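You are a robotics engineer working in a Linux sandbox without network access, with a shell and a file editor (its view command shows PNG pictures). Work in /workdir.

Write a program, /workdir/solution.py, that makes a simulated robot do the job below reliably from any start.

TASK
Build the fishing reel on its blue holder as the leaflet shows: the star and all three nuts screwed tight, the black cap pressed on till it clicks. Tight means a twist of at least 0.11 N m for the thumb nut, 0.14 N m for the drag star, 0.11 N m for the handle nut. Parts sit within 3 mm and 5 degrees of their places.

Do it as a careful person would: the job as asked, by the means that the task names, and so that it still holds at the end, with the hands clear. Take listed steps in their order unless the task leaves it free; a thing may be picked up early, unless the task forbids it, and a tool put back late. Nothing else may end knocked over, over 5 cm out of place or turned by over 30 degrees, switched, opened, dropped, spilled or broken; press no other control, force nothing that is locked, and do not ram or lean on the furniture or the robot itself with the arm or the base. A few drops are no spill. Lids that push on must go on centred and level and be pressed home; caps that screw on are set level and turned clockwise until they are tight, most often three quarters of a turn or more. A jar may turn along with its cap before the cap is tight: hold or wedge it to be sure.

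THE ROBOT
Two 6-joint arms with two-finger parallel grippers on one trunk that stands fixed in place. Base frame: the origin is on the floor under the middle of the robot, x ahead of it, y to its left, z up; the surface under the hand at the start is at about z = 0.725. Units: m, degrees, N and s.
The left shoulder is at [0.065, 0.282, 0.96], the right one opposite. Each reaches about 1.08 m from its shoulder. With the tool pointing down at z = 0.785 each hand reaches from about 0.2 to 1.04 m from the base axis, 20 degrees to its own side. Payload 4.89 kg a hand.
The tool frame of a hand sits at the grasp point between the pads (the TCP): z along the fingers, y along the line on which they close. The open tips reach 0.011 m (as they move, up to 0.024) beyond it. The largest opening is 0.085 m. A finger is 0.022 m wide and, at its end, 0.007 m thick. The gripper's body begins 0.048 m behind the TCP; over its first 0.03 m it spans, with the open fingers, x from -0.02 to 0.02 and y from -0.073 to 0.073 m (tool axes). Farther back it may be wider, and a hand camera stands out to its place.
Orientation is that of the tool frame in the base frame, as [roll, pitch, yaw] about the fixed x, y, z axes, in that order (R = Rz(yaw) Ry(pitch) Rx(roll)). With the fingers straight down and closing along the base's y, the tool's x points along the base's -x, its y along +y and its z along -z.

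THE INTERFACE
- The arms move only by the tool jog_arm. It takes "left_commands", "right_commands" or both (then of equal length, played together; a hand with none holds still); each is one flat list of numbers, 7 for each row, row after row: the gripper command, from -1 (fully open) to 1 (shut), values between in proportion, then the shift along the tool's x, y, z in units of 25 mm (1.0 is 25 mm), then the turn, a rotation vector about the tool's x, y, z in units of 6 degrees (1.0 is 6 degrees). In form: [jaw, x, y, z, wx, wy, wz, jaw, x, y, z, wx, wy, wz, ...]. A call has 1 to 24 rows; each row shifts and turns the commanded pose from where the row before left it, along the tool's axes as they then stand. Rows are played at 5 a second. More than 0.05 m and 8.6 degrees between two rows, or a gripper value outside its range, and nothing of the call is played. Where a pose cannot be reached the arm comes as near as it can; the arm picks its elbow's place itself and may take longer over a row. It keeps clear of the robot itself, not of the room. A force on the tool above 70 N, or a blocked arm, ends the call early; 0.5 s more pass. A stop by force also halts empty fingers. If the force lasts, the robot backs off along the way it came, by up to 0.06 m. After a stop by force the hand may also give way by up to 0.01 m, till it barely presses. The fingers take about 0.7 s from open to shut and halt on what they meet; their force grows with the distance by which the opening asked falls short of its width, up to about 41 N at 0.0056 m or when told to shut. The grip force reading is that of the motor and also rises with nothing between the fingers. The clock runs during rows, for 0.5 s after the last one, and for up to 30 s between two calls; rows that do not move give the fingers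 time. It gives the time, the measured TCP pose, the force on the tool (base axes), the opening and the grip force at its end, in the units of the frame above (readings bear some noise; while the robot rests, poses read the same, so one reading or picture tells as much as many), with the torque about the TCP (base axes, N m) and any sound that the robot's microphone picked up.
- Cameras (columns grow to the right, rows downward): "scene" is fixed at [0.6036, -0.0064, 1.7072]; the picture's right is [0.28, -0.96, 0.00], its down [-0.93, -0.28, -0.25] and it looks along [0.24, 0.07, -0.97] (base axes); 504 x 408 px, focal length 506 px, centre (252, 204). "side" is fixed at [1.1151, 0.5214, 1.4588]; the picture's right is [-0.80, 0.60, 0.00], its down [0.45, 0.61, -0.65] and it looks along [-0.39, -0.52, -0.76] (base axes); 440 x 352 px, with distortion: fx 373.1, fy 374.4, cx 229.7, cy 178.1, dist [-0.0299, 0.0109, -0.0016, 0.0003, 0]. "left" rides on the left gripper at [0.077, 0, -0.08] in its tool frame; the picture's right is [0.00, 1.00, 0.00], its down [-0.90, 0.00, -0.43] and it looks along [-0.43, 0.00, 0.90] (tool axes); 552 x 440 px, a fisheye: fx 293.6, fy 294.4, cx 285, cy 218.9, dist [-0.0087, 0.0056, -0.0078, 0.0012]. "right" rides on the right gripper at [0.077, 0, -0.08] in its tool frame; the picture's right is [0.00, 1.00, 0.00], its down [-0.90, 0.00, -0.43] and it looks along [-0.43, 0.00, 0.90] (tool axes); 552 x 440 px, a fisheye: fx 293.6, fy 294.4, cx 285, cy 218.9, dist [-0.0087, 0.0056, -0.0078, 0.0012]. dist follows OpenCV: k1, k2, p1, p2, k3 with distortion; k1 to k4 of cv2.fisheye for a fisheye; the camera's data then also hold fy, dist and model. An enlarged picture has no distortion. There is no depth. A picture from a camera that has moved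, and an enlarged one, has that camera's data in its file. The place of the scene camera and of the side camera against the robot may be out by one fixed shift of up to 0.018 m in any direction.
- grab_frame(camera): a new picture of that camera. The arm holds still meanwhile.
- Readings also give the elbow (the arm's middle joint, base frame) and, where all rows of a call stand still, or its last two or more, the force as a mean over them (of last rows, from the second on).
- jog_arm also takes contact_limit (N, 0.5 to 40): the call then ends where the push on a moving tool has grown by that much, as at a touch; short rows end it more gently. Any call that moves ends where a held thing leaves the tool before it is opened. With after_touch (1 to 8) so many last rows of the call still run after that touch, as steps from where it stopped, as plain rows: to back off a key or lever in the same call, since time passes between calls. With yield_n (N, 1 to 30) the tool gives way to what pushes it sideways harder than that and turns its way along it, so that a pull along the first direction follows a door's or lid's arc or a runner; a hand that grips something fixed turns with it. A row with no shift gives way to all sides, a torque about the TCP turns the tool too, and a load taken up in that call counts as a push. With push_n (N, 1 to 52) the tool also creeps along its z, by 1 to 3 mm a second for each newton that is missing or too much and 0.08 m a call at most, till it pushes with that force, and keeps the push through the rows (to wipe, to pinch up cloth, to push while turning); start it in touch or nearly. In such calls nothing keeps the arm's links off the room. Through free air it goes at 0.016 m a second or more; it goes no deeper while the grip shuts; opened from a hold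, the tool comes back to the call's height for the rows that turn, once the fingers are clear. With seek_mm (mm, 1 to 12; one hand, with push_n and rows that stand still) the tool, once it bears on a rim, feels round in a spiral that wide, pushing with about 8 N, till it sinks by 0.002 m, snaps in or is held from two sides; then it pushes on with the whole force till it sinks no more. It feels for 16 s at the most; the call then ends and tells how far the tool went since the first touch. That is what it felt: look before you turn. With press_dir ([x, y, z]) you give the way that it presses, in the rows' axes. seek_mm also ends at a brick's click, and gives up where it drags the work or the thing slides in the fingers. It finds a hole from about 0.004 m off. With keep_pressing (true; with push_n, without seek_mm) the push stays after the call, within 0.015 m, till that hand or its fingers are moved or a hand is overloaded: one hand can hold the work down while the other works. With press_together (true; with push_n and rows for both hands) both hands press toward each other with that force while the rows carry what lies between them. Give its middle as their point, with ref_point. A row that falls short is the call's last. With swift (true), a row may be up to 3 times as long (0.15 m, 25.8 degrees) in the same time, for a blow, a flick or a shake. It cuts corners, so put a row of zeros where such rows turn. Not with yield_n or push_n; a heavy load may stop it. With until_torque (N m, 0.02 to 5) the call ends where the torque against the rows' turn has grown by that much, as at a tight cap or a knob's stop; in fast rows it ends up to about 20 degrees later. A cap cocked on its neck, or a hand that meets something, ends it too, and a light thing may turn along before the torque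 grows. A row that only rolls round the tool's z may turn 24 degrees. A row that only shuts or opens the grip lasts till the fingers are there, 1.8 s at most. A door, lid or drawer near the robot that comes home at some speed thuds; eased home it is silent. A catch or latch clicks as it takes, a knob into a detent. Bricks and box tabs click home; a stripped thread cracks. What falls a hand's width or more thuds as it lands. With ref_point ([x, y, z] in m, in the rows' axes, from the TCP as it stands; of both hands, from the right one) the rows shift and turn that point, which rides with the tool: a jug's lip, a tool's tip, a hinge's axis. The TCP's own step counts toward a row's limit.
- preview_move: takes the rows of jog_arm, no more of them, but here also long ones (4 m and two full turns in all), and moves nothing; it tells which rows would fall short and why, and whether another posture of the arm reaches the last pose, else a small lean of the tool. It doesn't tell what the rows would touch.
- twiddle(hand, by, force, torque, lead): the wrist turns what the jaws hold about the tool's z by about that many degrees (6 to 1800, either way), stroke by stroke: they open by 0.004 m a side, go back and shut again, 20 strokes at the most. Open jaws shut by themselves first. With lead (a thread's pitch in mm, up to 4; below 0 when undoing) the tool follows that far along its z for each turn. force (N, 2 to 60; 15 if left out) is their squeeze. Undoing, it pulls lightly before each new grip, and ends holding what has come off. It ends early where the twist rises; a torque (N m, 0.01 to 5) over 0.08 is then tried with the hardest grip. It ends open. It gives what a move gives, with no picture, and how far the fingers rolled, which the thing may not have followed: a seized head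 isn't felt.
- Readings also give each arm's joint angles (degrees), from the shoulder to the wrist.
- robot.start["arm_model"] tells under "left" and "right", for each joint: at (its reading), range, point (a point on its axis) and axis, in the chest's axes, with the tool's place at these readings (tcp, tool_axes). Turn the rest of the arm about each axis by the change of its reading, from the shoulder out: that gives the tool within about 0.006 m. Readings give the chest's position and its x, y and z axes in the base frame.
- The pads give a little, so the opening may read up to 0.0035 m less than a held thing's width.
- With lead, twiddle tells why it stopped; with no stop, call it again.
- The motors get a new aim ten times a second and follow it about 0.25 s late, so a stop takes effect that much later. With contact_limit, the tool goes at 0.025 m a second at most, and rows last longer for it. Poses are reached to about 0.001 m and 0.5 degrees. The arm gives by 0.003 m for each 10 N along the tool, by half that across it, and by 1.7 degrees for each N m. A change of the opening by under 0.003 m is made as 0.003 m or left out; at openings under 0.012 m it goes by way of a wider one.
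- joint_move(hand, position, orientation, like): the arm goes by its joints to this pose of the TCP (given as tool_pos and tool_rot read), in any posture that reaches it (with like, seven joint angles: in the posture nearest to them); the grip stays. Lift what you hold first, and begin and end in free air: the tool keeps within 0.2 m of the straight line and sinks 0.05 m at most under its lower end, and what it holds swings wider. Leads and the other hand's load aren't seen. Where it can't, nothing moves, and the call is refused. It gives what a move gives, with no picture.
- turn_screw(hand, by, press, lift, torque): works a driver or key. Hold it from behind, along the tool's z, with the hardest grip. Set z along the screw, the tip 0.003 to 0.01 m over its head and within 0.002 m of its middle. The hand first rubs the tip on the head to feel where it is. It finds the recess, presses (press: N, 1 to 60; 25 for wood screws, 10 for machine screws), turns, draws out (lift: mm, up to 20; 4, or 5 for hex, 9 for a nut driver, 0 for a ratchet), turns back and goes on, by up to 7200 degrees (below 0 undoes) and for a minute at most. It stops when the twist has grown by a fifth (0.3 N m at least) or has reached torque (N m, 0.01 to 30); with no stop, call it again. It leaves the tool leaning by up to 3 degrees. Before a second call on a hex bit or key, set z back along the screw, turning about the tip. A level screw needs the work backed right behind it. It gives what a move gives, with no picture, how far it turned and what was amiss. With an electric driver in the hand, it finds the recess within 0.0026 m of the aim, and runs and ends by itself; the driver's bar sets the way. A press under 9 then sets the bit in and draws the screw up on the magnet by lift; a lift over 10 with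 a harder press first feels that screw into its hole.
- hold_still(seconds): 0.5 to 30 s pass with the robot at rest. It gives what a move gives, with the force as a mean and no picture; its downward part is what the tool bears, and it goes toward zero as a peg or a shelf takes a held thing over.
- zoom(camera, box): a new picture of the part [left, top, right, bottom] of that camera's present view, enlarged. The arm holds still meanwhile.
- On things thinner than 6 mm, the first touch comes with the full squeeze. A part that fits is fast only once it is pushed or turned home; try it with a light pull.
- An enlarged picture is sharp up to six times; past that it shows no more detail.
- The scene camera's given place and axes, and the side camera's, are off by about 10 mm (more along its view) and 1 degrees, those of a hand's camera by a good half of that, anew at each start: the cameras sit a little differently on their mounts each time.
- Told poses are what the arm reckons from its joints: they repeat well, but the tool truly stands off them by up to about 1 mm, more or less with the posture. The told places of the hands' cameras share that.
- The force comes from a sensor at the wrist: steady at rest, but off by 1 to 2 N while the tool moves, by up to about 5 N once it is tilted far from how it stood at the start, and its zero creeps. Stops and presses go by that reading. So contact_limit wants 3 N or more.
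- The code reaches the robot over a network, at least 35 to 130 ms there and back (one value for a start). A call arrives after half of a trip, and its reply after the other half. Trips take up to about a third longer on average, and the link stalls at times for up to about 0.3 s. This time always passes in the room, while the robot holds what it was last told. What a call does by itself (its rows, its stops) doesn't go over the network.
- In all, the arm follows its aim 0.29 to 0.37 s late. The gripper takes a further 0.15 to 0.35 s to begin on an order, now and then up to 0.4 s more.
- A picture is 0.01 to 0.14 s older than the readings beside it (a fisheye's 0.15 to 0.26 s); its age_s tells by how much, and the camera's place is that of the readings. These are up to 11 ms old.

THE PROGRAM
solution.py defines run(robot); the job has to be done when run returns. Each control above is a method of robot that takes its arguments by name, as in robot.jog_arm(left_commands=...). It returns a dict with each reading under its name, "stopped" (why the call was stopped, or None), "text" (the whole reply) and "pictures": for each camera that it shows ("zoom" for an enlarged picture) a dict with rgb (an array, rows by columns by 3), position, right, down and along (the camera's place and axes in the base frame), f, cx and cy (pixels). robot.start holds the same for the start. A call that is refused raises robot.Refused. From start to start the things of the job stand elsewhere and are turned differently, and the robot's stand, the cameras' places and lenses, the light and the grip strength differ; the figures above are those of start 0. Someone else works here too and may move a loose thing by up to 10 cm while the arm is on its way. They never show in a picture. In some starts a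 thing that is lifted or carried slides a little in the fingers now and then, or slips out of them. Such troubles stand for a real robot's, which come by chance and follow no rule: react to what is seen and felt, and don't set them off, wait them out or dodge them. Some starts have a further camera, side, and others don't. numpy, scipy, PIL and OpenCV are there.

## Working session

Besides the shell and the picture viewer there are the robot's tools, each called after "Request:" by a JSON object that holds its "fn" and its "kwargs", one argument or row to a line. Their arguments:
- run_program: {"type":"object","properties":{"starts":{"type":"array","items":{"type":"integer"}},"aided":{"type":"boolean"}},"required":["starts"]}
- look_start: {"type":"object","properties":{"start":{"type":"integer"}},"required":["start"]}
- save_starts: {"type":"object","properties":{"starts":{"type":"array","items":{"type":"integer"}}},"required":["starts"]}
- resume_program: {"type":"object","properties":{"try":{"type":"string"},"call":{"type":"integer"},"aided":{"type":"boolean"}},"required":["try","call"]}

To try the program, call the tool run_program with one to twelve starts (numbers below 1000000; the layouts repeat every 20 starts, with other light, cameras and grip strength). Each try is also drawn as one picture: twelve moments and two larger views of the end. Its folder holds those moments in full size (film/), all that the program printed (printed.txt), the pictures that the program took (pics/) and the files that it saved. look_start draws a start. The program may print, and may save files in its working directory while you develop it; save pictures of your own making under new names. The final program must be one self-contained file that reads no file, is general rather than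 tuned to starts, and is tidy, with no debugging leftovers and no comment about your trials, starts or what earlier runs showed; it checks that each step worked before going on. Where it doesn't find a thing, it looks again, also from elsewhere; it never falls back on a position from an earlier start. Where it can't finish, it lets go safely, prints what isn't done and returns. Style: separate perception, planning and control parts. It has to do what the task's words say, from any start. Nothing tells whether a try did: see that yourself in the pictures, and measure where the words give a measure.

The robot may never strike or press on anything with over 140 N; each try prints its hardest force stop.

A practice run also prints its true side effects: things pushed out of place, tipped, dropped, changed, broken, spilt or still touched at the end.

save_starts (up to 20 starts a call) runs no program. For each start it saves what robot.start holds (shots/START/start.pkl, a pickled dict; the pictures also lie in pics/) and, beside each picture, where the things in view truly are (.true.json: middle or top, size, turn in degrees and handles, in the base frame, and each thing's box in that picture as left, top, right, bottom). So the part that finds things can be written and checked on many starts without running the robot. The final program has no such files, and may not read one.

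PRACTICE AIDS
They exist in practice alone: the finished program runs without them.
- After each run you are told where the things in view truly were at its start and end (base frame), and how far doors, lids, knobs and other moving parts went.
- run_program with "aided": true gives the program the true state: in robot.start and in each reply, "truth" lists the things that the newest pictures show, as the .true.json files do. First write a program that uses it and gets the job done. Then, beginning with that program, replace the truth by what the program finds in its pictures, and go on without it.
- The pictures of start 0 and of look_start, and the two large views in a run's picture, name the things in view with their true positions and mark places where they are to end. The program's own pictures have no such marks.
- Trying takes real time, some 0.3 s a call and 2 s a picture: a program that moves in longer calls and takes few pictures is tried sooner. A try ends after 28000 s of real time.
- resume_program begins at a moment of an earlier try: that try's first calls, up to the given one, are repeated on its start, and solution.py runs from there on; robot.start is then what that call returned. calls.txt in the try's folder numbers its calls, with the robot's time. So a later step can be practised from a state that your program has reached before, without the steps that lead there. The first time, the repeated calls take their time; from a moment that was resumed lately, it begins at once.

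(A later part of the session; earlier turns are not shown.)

```bash
cd /workdir; cat src/50_plan.py
```

```text
# ----------------------------------------------------------------------------
# Planning
# ----------------------------------------------------------------------------

SIDES = {"left": 1, "right": -1}
ROLL_LIMIT = 162.0
LEANS = (0, 3, -3, 6, 9, 12, 18, 24, 30, 36)
STEEP_LEANS = (*LEANS, 42, 48, 54, 60)
PLAY = 9.0           # how much wider than a part the fingers open


def arm_base(side):
    return np.array([60.0, 420.0 * SIDES[side], 960.0])


def stretch(side, tool):
    """How much further the arm could stretch at a tool pose, and the angle of its last joint there."""
    x, _, z = tool.R.T
    wrist = tool.p - 242 * z - arm_base(side)
    bearing = np.arctan2(wrist[1], wrist[0]) + np.arcsin(SIDES[side] * 134 / max(np.hypot(*wrist[:2]), 134))
    ahead = np.array([np.cos(bearing), np.sin(bearing), 0.0])
    link = unit(np.array([-z[2] * ahead[0], -z[2] * ahead[1], z @ ahead]))
    end = wrist - 100 * link
    return 817 - np.hypot(end @ ahead, end[2]), np.degrees(np.arctan2(link @ tool.R[:, 1], -link @ x))


def strain(side, *tools):
    """A cost for postures near the arm's limits; infinite beyond them."""
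    reserves, rolls = np.array([stretch(side, tool) for tool in tools]).T
    reserve, roll = reserves.min(), np.abs(rolls).max()
    return np.inf if reserve < 4 or roll > ROLL_LIMIT else max(0.0, 1 - reserve / 25) + 3 / (reserve + 15) + roll / 400


def pulled_in(side, tool):
    """The nearest pose at the same height that the arm reaches."""
    while stretch(side, tool)[0] < 4:
        tool = tool.shifted(2 * unit((arm_base(side) - tool.p) * (1, 1, 0)))
    return tool


def swing_between(side, start, goal):
    """The turn about the upright from one pose to another, the way round that keeps the last joint in its range."""
    q = Rotation.from_matrix(goal.R @ start.R.T).as_quat()
    rolled = stretch(side, start)[1] - stretch(side, goal)[1]
    return rolled + wrap(np.degrees(2 * np.arctan2(q[2], q[3])) - rolled)


def line(side, start, goal, step, finer=1):
    """Evenly spaced poses from after start up to goal."""
    yaw = swing_between(side, start, goal)
    rest = Rotation.from_matrix(start.R.T @ turn(UP, -yaw) @ goal.R).as_rotvec(degrees=True)
    count = finer * int(1 + max(np.linalg.norm(goal.p - start.p) / step, np.hypot(yaw, np.linalg.norm(rest)) / 8.0))
    return [Pose(turn(UP, yaw * t) @ start.R @ Rotation.from_rotvec(rest * t, degrees=True).as_matrix(),
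                 start.p + t * (goal.p - start.p)) for t in np.arange(1, count + 1) / count]


@lru_cache(maxsize=None)
def hand_skin(opening, shutting_to):
    """The gripper's surface in the tool frame, as deep as its fingers get while they shut."""
    points = SIDEWAYS(hand_shape(opening).skin)
    points = points[(points[:, 2] > -130) | (np.arange(len(points)) % 5 == 0)]
    return points + UP * (tip_depth(shutting_to) - tip_depth(opening))


@lru_cache(maxsize=None)
def skin_at(width, holding):
    """The gripper's surface around a part of some width, and also that of the shut fingers where it is holding it."""
    ajar, shut = hand_skin(round(width + PLAY), round(width)), hand_skin(round(width), round(width))
    return np.r_[ajar, shut[shut[:, 2] > -30]] if holding else ajar


def route(side, start, goal, skin, relief, loaded, clearance=10.0):
    """Poses from start to goal, over whatever is in the way; a load is carried low and slowly."""
    wide, finer = relief.widened(7), 4
    level = goal.raised(min(0.0, start.p[2] - goal.p[2])) if loaded else goal
    poses = [start] + line(side, start, level, 22.0 if loaded else 40.0, finer)
    for _ in range(2):
        needs = np.array([pose.p[2] + max(0.0, clearance - wide.gap(pose(skin))) for pose in poses])
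        needs = np.array([needs[max(0, i - finer):i + finer + 1].max() for i in range(len(poses))])
        needs = np.minimum(np.maximum.accumulate(needs), np.maximum.accumulate(needs[::-1])[::-1])
        poses = [pulled_in(side, pose.raised(z - pose.p[2])) for pose, z in zip(poses, needs)]
    corners = [start] + poses[::finer] + [goal]
    return [pose for a, b in zip(corners, corners[1:]) for pose in line(side, a, b, 45.0)]


def cleared(side, tool, skin, relief, clearance=10.0):
    """A pose raised until it is clear of everything."""
    return pulled_in(side, tool.raised(max(0.0, clearance - relief.widened(7).gap(tool(skin)))))


def viewpoints(side, tool, mount, skin, body, others, relief):
    """Two poses, rolled from the given one, from which the hand's camera sees most of a body."""
    found = []
    for roll in (0, 60, -60, 120, -120):
        pose = cleared(side, tool @ placed(yaw=roll), skin, relief)
        if abs(stretch(side, tool)[1] + roll) < ROLL_LIMIT:
            eye, marks = (pose @ mount).p, body.pose(body.shape.skin[::1 + len(body.shape.skin) // 60])
            hidden = np.any([other.hides(marks, eye, 0.0) for other in others], axis=0).mean()
            found.append((hidden + abs(roll) / 300 + (pose.p[2] - tool.p[2]) / 300, pose))
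    return [pose for _, pose in sorted(found, key=lambda pair: pair[0])[1::-1]]


def calibration_poses(side, target):
    """Tool poses from which the hand's camera sees the holder from several sides and distances."""
    bearing = np.degrees(np.arctan2(*(target - arm_base(side))[1::-1]))
    poses = []
    for swing, extra, roll, distance in ((0, 0, 0, 200), (0, 0, -90, 140), (0, 0, 0, 140), (0, 0, 90, 140), (0, 25, 0, 140),
                                         (35, 12, 0, 160), (-35, 12, 0, 160)):
        for lean in range(0, 40, 3):
            R = tool_axes(bearing + swing, lean + extra) @ turn(UP, roll)
            if stretch(side, Pose(R, target - distance * R[:, 2]))[0] > 20:
                poses.append(Pose(R, target - distance * R[:, 2]))
                break
    return poses


def grasp_at(site, heading, lean, shift=0.0):
    """The tool's pose in a part's frame, with the lowest corner of the pads at the site's `tips`."""
    side = 1 if lean >= 0 else -1
    corner = turn(UP, heading) @ (shift - side * 11 * (1 - abs(lean) / 50), 0, 0) + (*site.at, site.tips)
    R = tool_axes(heading, lean)
    return Pose(R, corner - R @ (11 * side, 0, tip_depth(site.width)))


def spare_height(site, lean, shift):
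    """How much higher than usual the pads may sit and still hold."""
    behind, slope = 11 * (1 - abs(lean) / 50) - np.sign(lean) * shift, np.tan(np.radians(abs(lean)))
    lost = behind * slope if behind >= 0 else -behind / slope
    return site.top - site.tips - lost - min(4.5, 0.7 * site.top)


@dataclass
class Carry:
    """How a part is to be taken from where it lies to `goal`, and let go `drop` above it."""
    cost: float
    side: str
    site: Site
    grasp: Pose
    goal: Pose
    drop: float


def fit_in(points, relief, least, most):
    """The cost of a lack of room for the hand, and by how much it has to stay higher."""
    options = []
    for room, cost in ((0, 1.2), (2, 0.4), (5, 0.0)):
        rise = max(least, 0.4 - relief.widened(room).gap(points))
        options.append((cost + 0.12 * rise if rise <= most else np.inf, rise))
        if rise > most:
            break
    return min(options)


def grasps(part, here, sides, leans):
    """For each way of holding the hand, the plainest first: its cost and the free grasps with theirs."""
    pose, there = part.body.pose, here.with_bodies([part.body])
    ways = [(site.cost + abs(lean) / 20 + abs(shift) / 15, side, site, lean, shift)
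            for side, site, lean, shift in product(sides, SITES[part.kind], leans, (0, 6, -6))
            if shift == 0 or abs(lean) < 10 and part.kind not in PERIODS]
    for base, side, site, lean, shift in sorted(ways, key=lambda way: way[0]):
        found = []
        for heading in site.headings:
            grasp = grasp_at(site, heading, lean, shift)
            tool = pose @ grasp
            cost = base + strain(side, tool, tool.raised(60))
            cost += sum(np.linalg.norm(tool.p - bad.p) < 15 and angle_between(tool, bad) < 18 for bad in part.shunned)
            if cost < np.inf:
                least = max(0.0, 0.4 - there.gap(tool(skin_at(site.width, False))))
                cramped, rise = fit_in(tool(skin_at(site.width, True)), here, least, spare_height(site, lean, shift))
                if cramped < np.inf:
                    found.append((cost + cramped, grasp.raised(rise)))
        yield base, side, site, sorted(found, key=lambda pair: pair[0])


def cost_of_taking(part, here):
    least = np.inf
    for base, _, _, options in grasps(part, here, SIDES, STEEP_LEANS):
        if base > least:
            break
        least = min([least] + [cost for cost, _ in options])
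    return least


def carries(part, goal, period, max_drop, here, sides, leans):
    """The better ways to take a part to `goal`, or to that turned by a multiple of `period`; best first.

    `here` is the relief without the part.
    """
    headroom = here.under(goal(part.body.shape.skin)).max() + 14 - goal.p[2]
    found, least = [], np.inf
    for base, side, site, options in grasps(part, here, sides, leans):
        if base > least:
            break
        for (cost, grasp), yaw in product(options if period > 10 else options[:1], np.arange(0, 360, period)):
            place = goal @ placed(yaw=yaw)
            cost += strain(side, place @ grasp, (place @ grasp).raised(headroom))
            if cost < np.inf:
                cramped, drop = fit_in((place @ grasp)(skin_at(site.width, True)), here, 0.0, max_drop)
                rolled = abs(stretch(side, place @ grasp)[1] - stretch(side, part.body.pose @ grasp)[1])
                if cramped < np.inf:
                    found.append(Carry(cost + 0.5 * cramped + rolled / 900, side, site, grasp, place, drop))
                    least = min(least, found[-1].cost)
    return sorted(found, key=lambda carry: carry.cost)


def plan_fitting(bench, part, step, sides=SIDES):
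    """The best way to take a part straight to its seat, if there is one."""
    period = 10.0 if step.twist else PERIODS.get(part.kind, 10.0)
    return next(iter(carries(part, bench.seat(step), period, step.drop, bench.relief(part), sides, LEANS)), None)


def free_spots(part, board, here):
    """Places on the board with room for a part; the roomiest and nearest first."""
    room = cv2.distanceTransform(np.uint8(here.heights == BOARD_Z), cv2.DIST_L2, 3)[::10, ::10]
    places = np.moveaxis(np.indices(room.shape), 0, -1) * 10 + Relief.ORIGIN
    radius = np.linalg.norm(part.body.shape.corners[:, :2], axis=1).max()
    worth = (np.minimum(room, radius + 35) - 0.2 * np.maximum(places[..., 0] - board.p[0] + 60, 0)
             - 0.05 * np.linalg.norm(places - part.body.pose.p[:2], axis=-1))
    free = room > radius + 4
    while free.any():
        place = places[free][np.argmax(worth[free])]
        free &= np.linalg.norm(places - place, axis=-1) > 50
        yield placed(*place, BOARD_Z)


def plan_relay(bench, part, step, sides=SIDES):
    """A way to a place on the board from which a part can be taken to its seat."""
    here, period = bench.relief(part), 10.0 if step.twist else PERIODS.get(part.kind, 10.0)
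    for spot in islice(free_spots(part, bench.board.pose, here), 5):
        tried = []
        for carry in carries(part, spot, 10.0, 3.0, here, sides, STEEP_LEANS):
            if all(abs(wrap(carry.goal.yaw - yaw, period)) > 40 for yaw in tried):
                tried.append(carry.goal.yaw)
                if carries(Part(part.kind, part.body.at(carry.goal)), bench.seat(step), period, step.drop, here, SIDES, LEANS):
                    return carry
    return None


def hemmed_in(bench, part):
    """Whether the growing reel would make a part hard to take."""
    if np.linalg.norm(part.body.pose.p - bench.holder.body.pose.p) > 150:
        return False
    later = cost_of_taking(part, bench.relief_before(part))
    return later > 1.5 and later > cost_of_taking(part, bench.relief(part)) + 0.3


@dataclass
class Strokes:
    """How a nut is turned: the hand grips at the heading `first` and turns clockwise by `span`."""
    side: str
    site: Site
    lean: float
    first: float
    span: float

    def next(self, part, seat):
        """The tool's pose for the next grip, across two points of a star, and the turn that is left from there."""
        late = (self.first - part.body.pose.yaw) % PERIODS.get(part.kind, 1e-3)
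        return placed(*seat.p) @ grasp_at(self.site, self.first - late, self.lean), self.span - late


def plan_strokes(site, seat, relief):
    """The longest turn that either hand can give a nut on its way down to `seat`."""
    found = []
    for side, lean in product(SIDES, range(0, 31, 3)):
        free = []
        for heading in range(-180, 180, 5):
            tool = placed(*seat.p) @ grasp_at(site, heading, lean)
            if strain(side, tool, tool.raised(30)) < np.inf and relief.gap(tool(skin_at(site.width, True))) > 0:
                free.append((stretch(side, tool)[1], heading))
        free.sort()
        for i, (_, first) in enumerate(free):
            run = takewhile(lambda pair: wrap(first - 5 * pair[0] - pair[1][1]) == 0, enumerate(free[i:]))
            found.append(Strokes(side, site, lean, first, 5.0 * (len(list(run)) - 1)))
    if not found:
        raise Trouble("there is no room to turn the nut")
    return max(found, key=lambda strokes: strokes.span - 2 * strokes.lean)


def plan_touch(point, relief):
    """The hand and the tool pose with which the shut finger tips best come down on a point."""
    found = []
    for side, lean, heading in product(SIDES, range(0, 31, 3), range(-90, 91, 10)):
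        R = tool_axes(heading, lean)
        tool = Pose(R, point - R @ (11.0 * (lean > 0), 0.0, tip_depth(0)))
        if relief.widened(2).gap(tool(hand_skin(0, 0))) > 2.0:
            found.append((strain(side, tool, tool.raised(40)) + lean / 10, side, tool))
    cost, side, tool = min(found, key=lambda option: option[0], default=(np.inf, None, None))
    if cost == np.inf:
        raise Trouble("there is no room for the fingers")
    return side, tool


def plan_overlook(point, relief):
    """The hand and the tool pose from which a hand's camera looks down on a point of the table."""
    found = []
    for side, lean, heading in product(SIDES, range(-20, 41, 10), range(-90, 91, 30)):
        camera = Pose(tool_axes(heading, lean)) @ CAMERA_MOUNT
        tool = Pose(tool_axes(heading, lean), point - camera((0.0, -30.0, 330.0)))
        if relief.widened(2).gap(tool(hand_skin(85, 85))) > 25:
            found.append((strain(side, tool) + (tool @ CAMERA_MOUNT).R[2, 2], side, tool))
    return min(found, key=lambda option: option[0])[1:]
```

```bash
cd /workdir; cat src/60_control.py
```

```text
# ----------------------------------------------------------------------------
# Control
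# ----------------------------------------------------------------------------

GIVE = 0.45          # how far the arm gives for each newton
SNUG = 0.08          # the twist (N m) that tells of a nut meeting its seat


class Lost(Trouble):
    """A part is not where it was thought to be."""


def picture_axes(picture):
    u, _, vt = np.linalg.svd(np.array([picture["right"], picture["down"], picture["along"]]).T)
    return u @ vt


def view_of(picture, camera, hand=()):
    return View(picture["rgb"], picture["f"], (picture["cx"], picture["cy"]), camera, hand)


def enlarge(robot, camera, pixels, size):
    """An enlarged picture of the square around some pixels."""
    middle = (pixels.min(0) + pixels.max(0)) / 2
    half = min(max(np.ptp(pixels, axis=0).max() / 2, size[0] / 12), min(size) / 2)
    middle = np.clip(middle, half, np.subtract(size, half))
    return robot.zoom(camera=camera, box=[int(v) for v in (*(middle - half), *(middle + half))])["pictures"]["zoom"]


class Hand:
    """One arm with its gripper and its camera.  `aim` is the pose that the arm was last sent to."""

    def __init__(self, robot, side):
        self.robot, self.side = robot, side
        self.lens = robot.start["pictures"][side]
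        self.mount = CAMERA_MOUNT
        self.asked = self.ajar = 85.0
        self.held = None
        self.clicks = 0
        self.read(robot.start)
        self.aim, self.still = self.pose, True

    def read(self, reply):
        def value(name):
            return np.array(reply[f"{self.side}_{name}"])
        self.pose = Pose(Rotation.from_euler("xyz", value("tool_rot"), degrees=True).as_matrix(), 1e3 * value("tool_pos"))
        self.force, self.torque = value("wrist_force"), value("wrist_torque")
        self.opening, self.squeeze = 1e3 * float(value("width")), float(value("finger_force"))
        self.clicks += bool(re.search(r"heard:.*(click|snap)", reply["text"]))

    def jog(self, poses, about, **options):
        rows, point = [], np.zeros(3) if about is None else about
        for a, b in zip([self.aim, *poses], poses):
            step = a.inverse() @ b
            rows += [1 - 2 * self.asked / 85, *(step(point) - point) / 25,
                     *Rotation.from_matrix(step.R).as_rotvec(degrees=True) / 6]
        if about is not None:
            options["ref_point"] = (about / 1e3).tolist()
        try:
            reply = self.robot.jog_arm(**{f"{self.side}_commands": [float(v) for v in rows]}, **options)
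        except self.robot.Refused as refusal:
            raise Trouble(f"a move was refused: {refusal}") from refusal
        self.read(reply)
        self.still = np.abs(rows[-6:]).max() < 1e-3 and not reply["stopped"]
        return reply["stopped"]

    def play(self, poses, about=None, **options):
        """Moves through poses, one a row; tells whether a limit among the options ended that early."""
        for first in range(0, len(poses), 24):
            stopped = self.jog(poses[first:first + 24], about, **options)
            self.aim = poses[first:first + 24][-1]
            astray = (np.linalg.norm(self.pose.p - self.aim.p) > 10 + GIVE * np.linalg.norm(self.force)
                      or angle_between(self.pose, self.aim) > 4)
            if stopped or astray:
                self.aim = self.pose
            self.check_hold()
            if stopped and "asked" in stopped:
                return True
            if stopped or astray:
                raise Trouble(f"the {self.side} arm did not get there: {stopped or 'out of reach'}")
        return False

    def holds(self):
        return self.squeeze > 12 and abs(self.opening - self.held) < 4

    def check_hold(self):
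        if self.held is not None and not self.holds():
            self.jog([self.aim] * 3, None)
            if self.opening < 2.5:
                self.held = None
                raise Lost("nothing is between the fingers")
            if not self.holds():
                self.held = self.opening
                raise Trouble("the part has shifted in the fingers")

    def rest(self):
        if not self.still:
            self.play([self.aim])

    def move(self, goal, step=45.0, **options):
        return self.play(line(self.side, self.aim, goal, step), **options)

    def travel(self, goal, skin, relief):
        self.aim = self.pose
        self.play(route(self.side, self.aim, goal, skin, relief, self.held is not None))

    def settle(self, goal):
        """Comes down on a pose in free air, and corrects the aim by the mean of the readings on the way."""
        self.rest()
        for count, above in enumerate((6.0, 3.0, 0.0), 1):
            self.aim = self.aim.toward(self.pose, 1 / count)
            self.play(line(self.side, self.aim, goal.raised(above), 30.0) + [goal.raised(above)])

    def lower(self, z, limit):
        """Goes straight down to a height; tells whether it met something on the way."""
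        return self.move(self.aim.raised(z - self.aim.p[2]), 5.0, contact_limit=limit)

    def feel_round(self, centre, force):
        """Bears down lightly and rubs round in a growing spiral; tells whether the tool sank."""
        start, height = self.aim.raised(-GIVE * force), self.pose.p[2]
        radii = 0.7 * np.sqrt(np.arange(1, 17))
        poses = [start.swung(centre, 0.9 * r * np.sin(1.9 * i)).shifted((r * np.cos(4.8 * r), r * np.sin(4.8 * r), 0.0))
                 for i, r in enumerate(radii)]
        for first in range(0, len(poses), 4):
            self.play(poses[first:first + 4])
            sank = self.pose.p[2] < height - 1.5
            if sank:
                break
        self.play([self.aim.raised(self.pose.p[2] - self.aim.p[2])] * 2)
        return sank

    def swing(self, centre, degrees, pace, **options):
        """Turns anticlockwise about an upright line by `pace` a row at most; tells whether a limit ended that."""
        start, upright = self.aim, self.aim.tilt > 179
        count = int(abs(degrees) / (pace if upright else min(pace, 8.0))) + 1
        angles = degrees * np.arange(1, count + 1) / count
        if upright:
            return self.play([start @ placed(yaw=-angle) for angle in angles], **options)
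        return self.play([start.swung(centre, angle) for angle in angles], start.inverse()(centre), **options)

    def twist(self):
        """The mean anticlockwise torque on the hand at rest."""
        readings = []
        for _ in range(3):
            self.play([self.aim])
            readings.append(self.torque[2])
        return np.mean(readings)

    def stroke(self, centre, span, twist, snug):
        """Turns what is held clockwise, slowly once it is snug; tells whether it bears well over a twist."""
        zero = self.twist() if snug else self.torque[2]
        while span > 5:
            start = self.aim
            if snug:
                limit = max(SNUG, 1.8 * twist - (self.torque[2] - zero))
                stopped = self.swing(centre, -min(span, 36.0), 2.5, until_torque=round(limit, 3))
                if stopped:
                    self.swing(centre, -5.0, 2.5)
                if self.twist() - zero > 1.35 * twist:
                    return True
            else:
                stopped = self.swing(centre, -span, min(20.0, 500 / self.held), until_torque=SNUG)
            span -= (start.yaw - self.aim.yaw + 10) % 360 - 10
            snug = stopped
        return False

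    def press(self, force):
        """Pushes down in steps until something clicks or the force is reached."""
        zero, clicks, start = self.force[2], self.clicks, self.aim
        for _ in range(8):
            missing = force - (self.force[2] - zero)
            if self.clicks > clicks or missing < 4:
                break
            self.move(self.aim.raised(-GIVE * min(missing, 12.0)), 3.0)
        self.move(start.raised(3.0), 8.0)

    def grip(self, opening):
        self.held, self.asked = None, min(opening, 85.0)
        self.play([self.aim])

    def open(self, opening=None):
        """Opens the fingers, as wide as before unless told otherwise."""
        self.ajar = opening or self.ajar
        self.grip(self.ajar)

    def shut_on(self, width):
        self.grip(0.0)
        self.held = width
        self.check_hold()

    def skin(self):
        return hand_skin(round(max(self.opening, self.asked)), round(self.opening))

    def look(self, points, margin):
        """An enlarged view of some points."""
        self.rest()
        local = (self.pose @ self.mount).inverse()(points + margin * FACES[:, None][::3])
        angles = np.arccos(unit(local)[..., 2:]) * unit(local[..., :2])
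        pixels = (self.lens["cx"], self.lens["cy"]) + self.lens["f"] * angles.reshape(-1, 2)
        picture = enlarge(self.robot, self.side, pixels, self.lens["rgb"].shape[1::-1])
        tool = Pose(picture_axes(picture) @ CAMERA_MOUNT.R.T, self.pose.p)
        return view_of(picture, tool @ self.mount, [fingers_in_view(tool, self.opening)])


class Overhead:
    """The fixed camera above the table."""
    SHARPNESS = 2.1      # pixels to the millimetre in a scan

    def __init__(self, robot):
        self.robot = robot
        picture = robot.start["pictures"]["scene"]
        self.camera = Pose(picture_axes(picture), 1e3 * np.array(picture["position"]))

    def glance(self):
        return view_of(self.robot.grab_frame(camera="scene")["pictures"]["scene"], self.camera)

    def scan(self, low, high):
        """A sharp view straight down on the table between two corners, put together from enlarged ones."""
        whole, down = self.glance(), Pose([[0, 1, 0], [1, 0, 0], [0, 0, -1]], self.camera.p)
        canvas = np.zeros((*np.int32(self.SHARPNESS * (high - low)), 3), np.uint8)
        scan = View(canvas, self.SHARPNESS * (down.p[2] - BOARD_Z), self.SHARPNESS * (down.p[:2] - low)[::-1], down)
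        rough, _ = whole.laid_on(scan)
        size, side = whole.valid.shape[::-1], whole.valid.shape[1] // 4
        wanted, valid = scan.laid_on(whole)[1], np.zeros(canvas.shape[:2], bool)
        while wanted.any():
            top = np.argmax(wanted.any(1))
            left = np.argmax(wanted[top:top + side - 6].any(0))
            wanted[top:top + side - 6, left:left + side - 6] = False
            tile = enlarge(self.robot, "scene", np.array([(left, top), (left + side, top + side)]) - 3, size)
            rgb, inside = view_of(tile, self.camera).laid_on(scan)
            if inside.any():
                canvas[inside] = np.clip(rgb[inside] * (rough[inside].mean(0) / rgb[inside].mean(0)), 0, 255)
                valid |= inside
        return View(canvas, scan.f, scan.centre, down, valid=np.uint8(valid))
```

```bash
cd /workdir; cat src/70_job.py
```

```text
# ----------------------------------------------------------------------------
# The job
# ----------------------------------------------------------------------------

ATTEMPTS = 7
SURE = 0.45          # the share of a part's edges that must be seen to believe a fit
GRIPPED = (0.8, 0.8, 0.15, 0.3, 0.3, 2.0)
CARRIED = (0.3, 0.3, 0.3, 0.3, 0.3, 1.0)
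ON_SHAFT = (0.5, 0.5, 2.0, 0.3, 0.3, 10.0)


@dataclass
class Load:
    """A part in a hand: the tool's pose in the part's frame, and where the part came from."""
    hand: Hand
    part: Part
    grasp: Pose
    origin: Pose

    def follow(self):
        self.part.body = self.part.body.at(self.hand.pose @ self.grasp.inverse())

    def skin(self):
        return np.r_[self.hand.skin(), self.grasp.inverse()(self.part.body.shape.skin)]


class Job:
    def __init__(self, robot):
        self.hands = {side: Hand(robot, side) for side in SIDES}
        self.overhead = Overhead(robot)
        self.bench = Bench(placed(800.0, 0.0, BOARD_Z))
        self.load, self.sought = None, self.bench.holder

    # -- getting about

    def go(self, hand, goal):
        relief = self.bench.relief()
        hand.travel(cleared(hand.side, goal, hand.skin(), relief), hand.skin(), relief)

    def park(self, *but):
        """Takes the hands out of the way, the lower one first."""
        for hand in sorted(self.hands.values(), key=lambda hand: hand.pose.p[2]):
            home = Pose(tool_axes(0, 0), (430.0, 430.0 * SIDES[hand.side], 1000.0))
            if hand.side not in but and np.linalg.norm(hand.pose.p - home.p) > 10:
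                self.go(hand, home)

    def call(self, side, opening):
        self.park(side)
        self.hands[side].open(opening)
        return self.hands[side]

    def let_go(self, hand):
        self.load = None
        hand.open()
        self.rise(hand)

    def rise(self, hand):
        hand.move(cleared(hand.side, hand.aim.raised(10), hand.skin(), self.bench.relief()), 25.0)

    # -- finding things

    def calibrate(self, hand):
        """Finds how the hand's camera sits on its mount, and with it the holder's place."""
        holder, sightings = self.bench.holder.body, []
        guess = holder.pose
        for pose in calibration_poses(hand.side, holder.middle):
            self.go(hand, pose)
            view = hand.look(holder.at(guess).corners, (45.0, 18.0, 12.0)[min(len(sightings), 2)])
            support, seen = fit_holder(view, guess if sightings else find_holder(view, guess.p, 130.0))
            if support > SURE:
                sightings.append((view.camera @ hand.mount.inverse(), view.camera.inverse() @ seen))
                hand.mount, guess, miss = fit_mount(sightings, holder)
        if len(sightings) < 4 or miss > 0.5:
            raise Trouble(f"the {hand.side} camera could not be set by the holder")
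        return guess

    def scan(self):
        self.park()
        centre = self.bench.board.pose.p[:2]
        return self.overhead.scan(centre - (215, 440), centre + (200, 440))

    def prepare(self):
        """Finds the holder, sets the three cameras by it, and finds the parts."""
        self.park()
        self.bench = Bench(find_holder(self.overhead.glance(), np.array([800.0, 0.0]), 400.0))
        left, right = (self.calibrate(self.call(side, 85.0)) for side in SIDES)
        holder = left.toward(right, 0.5)
        self.bench = Bench(placed(*holder.p[:2], BOARD_Z, holder.yaw))
        view = self.scan()
        _, camera = fit_camera(view, self.bench.board)
        self.overhead.camera = camera @ view.camera.inverse() @ self.overhead.camera
        view.camera = camera
        self.bench.survey(view)

    def look_twice(self, hand, tool, part, margin):
        views, bench = [], self.bench
        others = [] if part is bench.holder else bench.bodies(part)
        points = np.concatenate([p.body.corners for p in bench.reel]) if part is bench.holder else part.body.corners
        for pose in viewpoints(hand.side, tool, hand.mount, hand.skin(), part.body, others, bench.relief()):
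            self.go(hand, pose)
            views.append(hand.look(points, margin))
        return views

    def sight(self, hand, step, tool):
        """Measures the reel from above the tool pose in which the hand is going to work on it."""
        views = self.look_twice(hand, tool.raised(step.entry - step.seat + 20), self.bench.holder, 4.0)
        if self.bench.measure_reel(views, step) < 0.3:
            raise Trouble("the holder is not where it was")

    def locate(self, hand, part, tool):
        views = self.look_twice(hand, tool.raised(part.body.shape.height), part, 14.0)
        support, body = track(views, part.body, self.bench.bodies(part), RESTING, (8, 8, 13))
        if support < SURE:
            raise Lost(f"the {part.kind} is not where it was")
        part.body = body

    def glimpse(self, hand, part, doubt, spans):
        """Measures a part that is right before the hand, as far as it is in sight."""
        view = hand.look(part.body.corners, max(spans) + 2.0)
        support, body = track([view], part.body, self.bench.bodies(part), doubt, spans)
        within_reach = hand.held is None or body.corners[:, 2].max() > hand.pose(hand.skin())[:, 2].min()
        if support > SURE and within_reach:
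            part.body = body

    def look_on_shaft(self, step):
        """Looks whether a lost part has dropped on its own shaft."""
        bench, seat = self.bench, self.bench.seat(step)
        part = Part(step.kind, Body(SHAPES[step.kind], seat.raised(step.proud)))
        side, tool = plan_overlook(seat.p, bench.relief())
        views = self.look_twice(self.call(side, 85.0), Pose(tool.R, seat.p).raised(60), part, 30.0)
        support, part.body = track(views, part.body, bench.bodies(), ON_SHAFT, (2, 2, 45))
        if support > SURE and part.body.pose.p[2] > seat.p[2] - 1.2:
            bench.loose.append(part)

    def look_over_table(self, kind, near):
        """Searches the table for a part with the hands' cameras."""
        bench = self.bench
        cells = bench.board.pose([(x, y, 0.0) for x in (-110, 70) for y in (-280, -90, 90, 280)])
        for cell in sorted(cells, key=lambda cell: np.linalg.norm(cell - near)):
            if kind in bench.missing():
                side, tool = plan_overlook(cell, bench.relief())
                hand = self.call(side, 85.0)
                self.go(hand, tool)
                survey = Survey(hand.look(cell + at_height(circle(130.0), 0.0), 0.0), bench.board)
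                bench.loose += survey.find([kind], bench.ground, bench.bodies() + [bench.nest], True)

    def search(self, step, near):
        """Finds the loose parts anew, and looks further for the step's own."""
        self.bench.survey(self.scan())
        at_reel = np.linalg.norm((near - self.bench.seat(step).p)[:2]) < 15
        if at_reel and step.kind in self.bench.missing():
            self.look_on_shaft(step)
        self.look_over_table(step.kind, near)

    # -- carrying a part

    def take(self, hand, part, carry):
        """Grips a part and measures how it lies in the fingers."""
        tool, origin = part.body.pose @ carry.grasp, part.body.pose
        above = origin @ carry.grasp.raised(carry.site.top - carry.site.tips + 4)
        start = cleared(hand.side, above, hand.skin(), self.bench.relief(), 5.0)
        self.go(hand, start.raised(6))
        hand.settle(start)
        way = line(hand.side, start, above, 5.0) + line(hand.side, above, tool, 5.0)
        if hand.play(way, contact_limit=6.0) and hand.pose.p[2] > tool.p[2] + 1.5:
            part.shunned.append(tool)
            raise Lost(f"the fingers met something beside the {part.kind}")
        hand.shut_on(carry.site.width)
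        self.glimpse(hand, part, GRIPPED, (4, 4, 0))
        self.load = Load(hand, part, part.body.pose.inverse() @ hand.pose, origin)
        if part.kind in PERCHES and origin.p[2] > BOARD_Z + 2:
            self.bench.pegs.append(Body(PEG, placed(*origin.p[:2], BOARD_Z)))

    def check_grasp(self, span=11.0):
        """Measures the part in the fingers anew, as it may have slid up or down."""
        load = self.load
        load.hand.rest()
        load.follow()
        self.glimpse(load.hand, load.part, CARRIED, (0.5, 0.5, span))
        load.grasp = load.part.body.pose.inverse() @ load.hand.pose

    def lift(self):
        """Draws the load straight up off its peg or shaft; lets go of it if it is fast."""
        hand, part = self.load.hand, self.load.part
        height = max(18.0, 3.0 - self.bench.relief(part).gap(part.body.pose(part.body.shape.skin)))
        if hand.move(hand.aim.raised(height), 3.0, contact_limit=7.0):
            self.load.follow()
            self.let_go(hand)
            raise Trouble(f"the {part.kind} does not come free")

    def bring(self, goal):
        """Lifts the load and carries it to just above whatever stands at a goal."""
        hand, relief, skin = self.load.hand, self.bench.relief(self.load.part), self.load.skin()
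        self.lift()
        hand.travel(cleared(hand.side, goal @ self.load.grasp, skin, relief, 12.0), skin, relief)
        self.check_grasp()

    def set_down(self, goal):
        hand = self.load.hand
        self.bring(goal)
        tool = goal @ self.load.grasp
        hand.settle(tool.raised(max(6.0, self.load.part.body.pose.p[2] - goal.p[2] - 8)))
        hand.lower(tool.p[2] - 2.0, 5.0)
        self.load.follow()
        self.let_go(hand)

    def descend(self, step, goal):
        """Lowers the load on its shaft as far as it goes; tells whether that is far enough."""
        hand, part = self.load.hand, self.load.part
        for _ in range(4):
            tool = goal @ self.load.grasp
            _, drop = fit_in(tool(skin_at(hand.held, True)), self.bench.relief(part), 0.0, step.drop)
            met = hand.lower(tool.p[2] + (drop or -1.5), 6.0)
            self.check_grasp()
            if part.body.pose.p[2] - goal.p[2] < max(drop, step.proud) + 2.0:
                return True
            if met and not hand.feel_round(part.body.pose.p, 7.0):
                break
        return False

    def insert(self, step, goal):
        hand, part = self.load.hand, self.load.part
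        for _ in range(3):
            self.bring(goal)
            if part.kind not in PERIODS or step.twist:
                goal = placed(*goal.p, part.body.pose.yaw)
            tool, entry = goal @ self.load.grasp, step.entry - step.seat + 2.5
            hand.settle(tool.raised(part.body.pose.p[2] - goal.p[2] - 8))
            if hand.pose.p[2] > tool.p[2] + entry + 10 and not hand.lower(tool.p[2] + entry + 8, 6.0):
                hand.settle(tool.raised(entry))
            if self.descend(step, goal):
                return goal
        raise Trouble(f"the {part.kind} does not go down its shaft")

    # -- the steps

    def fetch(self, part, step, planner):
        """Measures a part and takes it as a planner has it; returns its goal, or None if it is in its place."""
        self.sought = part
        carry = planner(self.bench, part, step)
        if carry:
            hand = self.call(carry.side, carry.site.width + PLAY)
            if planner is plan_fitting:
                self.sight(hand, step, carry.goal @ carry.grasp)
            self.locate(hand, part, part.body.pose @ carry.grasp)
            if self.bench.in_place(part, step):
                return None
            carry = planner(self.bench, part, step, [hand.side])
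            if not carry:
                raise Trouble(f"the {part.kind} lies otherwise than was thought")
            self.take(hand, part, carry)
            return carry.goal
        raise Lost(f"the {part.kind} cannot be taken as it lies")

    def relay(self, part):
        """Moves a part to a better place on the board."""
        goal = self.fetch(part, next(step for step in LEAFLET if step.kind == part.kind), plan_relay)
        if goal:
            self.set_down(goal)

    def place(self, step):
        """Takes a part of the step's kind to its place on the reel."""
        bench = self.bench
        part = min((part for part in bench.loose if part.kind == step.kind), default=None,
                   key=lambda part: np.linalg.norm(part.body.pose.p - bench.seat(step).p))
        if part is None:
            raise Lost(f"no {step.kind} is in sight")
        if not bench.in_place(part, step) and not plan_fitting(bench, part, step):
            self.relay(part)
        goal = not bench.in_place(part, step) and self.fetch(part, step, plan_fitting)
        if goal:
            hand, goal = self.load.hand, self.insert(step, goal)
            self.load, part.body = None, part.body.at(goal.raised(step.proud))
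            hand.open()
            self.glimpse(hand, part, ON_SHAFT, (1, 1, 12))
            self.rise(hand)
        if not bench.in_place(part, step):
            raise Trouble(f"the {part.kind} does not sit in its place")
        bench.loose.remove(part)
        bench.fitted.append(part)
        part.body = part.body.at(placed(*bench.seat(step).p, part.body.pose.yaw).raised(step.proud))

    def screw(self, step):
        """Turns the last part down its thread, stroke by stroke, until it is tight."""
        bench, part, site = self.bench, self.bench.fitted[-1], TURNING_SITES[step.kind]
        strokes = plan_strokes(site, bench.seat(step), bench.relief(part))
        hand = self.call(strokes.side, site.width + PLAY)
        self.sight(hand, step, strokes.next(part, bench.seat(step))[0])
        seat = bench.seat(step)
        tool, span = strokes.next(part, seat)
        self.go(hand, tool.raised(10))
        tight = 0
        for _ in range(int(4500 / (strokes.span - 30 * (part.kind in PERIODS)))):
            hand.settle(tool)
            self.glimpse(hand, part, ON_SHAFT, (1, 1, 6))
            hand.shut_on(site.width)
            hand.move(hand.aim.raised(-1.5))
            tight = tight + 1 if hand.stroke(seat.p, span, step.twist, tight > 0) else 0
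            part.body = part.body.at(part.body.pose.swung(seat.p, hand.pose.yaw - tool.yaw))
            hand.open()
            if tight == 2:
                break
            tool, span = strokes.next(part, seat)
            hand.swing(seat.p, swing_between(hand.side, hand.aim, tool), 23.0)
        self.glimpse(hand, part, ON_SHAFT, (1, 1, 6))
        self.rise(hand)
        if tight < 2 or part.body.pose.p[2] > seat.p[2] + 2.0:
            raise Trouble(f"the {part.kind} is not tight on its seat")

    def press(self, step):
        """Presses the last part home with the finger tips."""
        bench, part = self.bench, self.bench.fitted[-1]
        side, tool = plan_touch(part.body.pose((0.0, 0.0, part.body.shape.height)), bench.relief(part))
        hand = self.call(side, 25.0)
        hand.grip(0.0)
        self.go(hand, tool.raised(12))
        hand.settle(tool.raised(5))
        if hand.lower(tool.p[2] - 5, 5.0):
            hand.press(step.push)
        self.rise(hand)
        part.body = part.body.at(placed(*bench.seat(step).p))

    def do(self, number, step):
        clicks = sum(hand.clicks for hand in self.hands.values())
        for part in self.bench.loose if number == 0 else []:
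            if hemmed_in(self.bench, part):
                self.relay(part)
        if len(self.bench.fitted) == number:
            self.place(step)
        if step.twist:
            self.screw(step)
        if step.push:
            self.press(step)
            if clicks == sum(hand.clicks for hand in self.hands.values()):
                raise Trouble(f"the {step.kind} has not clicked")

    def free_hands(self):
        """Puts back what is held, and takes the hands out of the way."""
        if self.load and self.load.hand.held:
            with suppress(Trouble):
                self.check_grasp(40.0)
                self.set_down(self.load.origin)
        for hand in self.hands.values():
            if hand.held or hand.pose.p[2] < 950:
                self.let_go(hand)
        self.park()

    def persist(self, number, step):
        trouble = None
        for _ in range(ATTEMPTS):
            try:
                if trouble:
                    near = self.load.hand.pose.p if self.load else self.sought.body.pose.p
                    self.free_hands()
                    if isinstance(trouble, Lost):
                        self.search(step, near)
                return self.do(number, step)
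            except Trouble as error:
                trouble = error
                print(f"Step {number + 1}, {step.kind}: {trouble}")
        raise trouble

    def build(self):
        done = 0
        try:
            self.prepare()
            for step in LEAFLET:
                self.persist(done, step)
                done += 1
        except Trouble as trouble:
            print(f"Stopped: {trouble}.  Not done: {', '.join(step.kind for step in LEAFLET[done:])}.")
        self.free_hands()


def run(robot):
    Job(robot).build()
```

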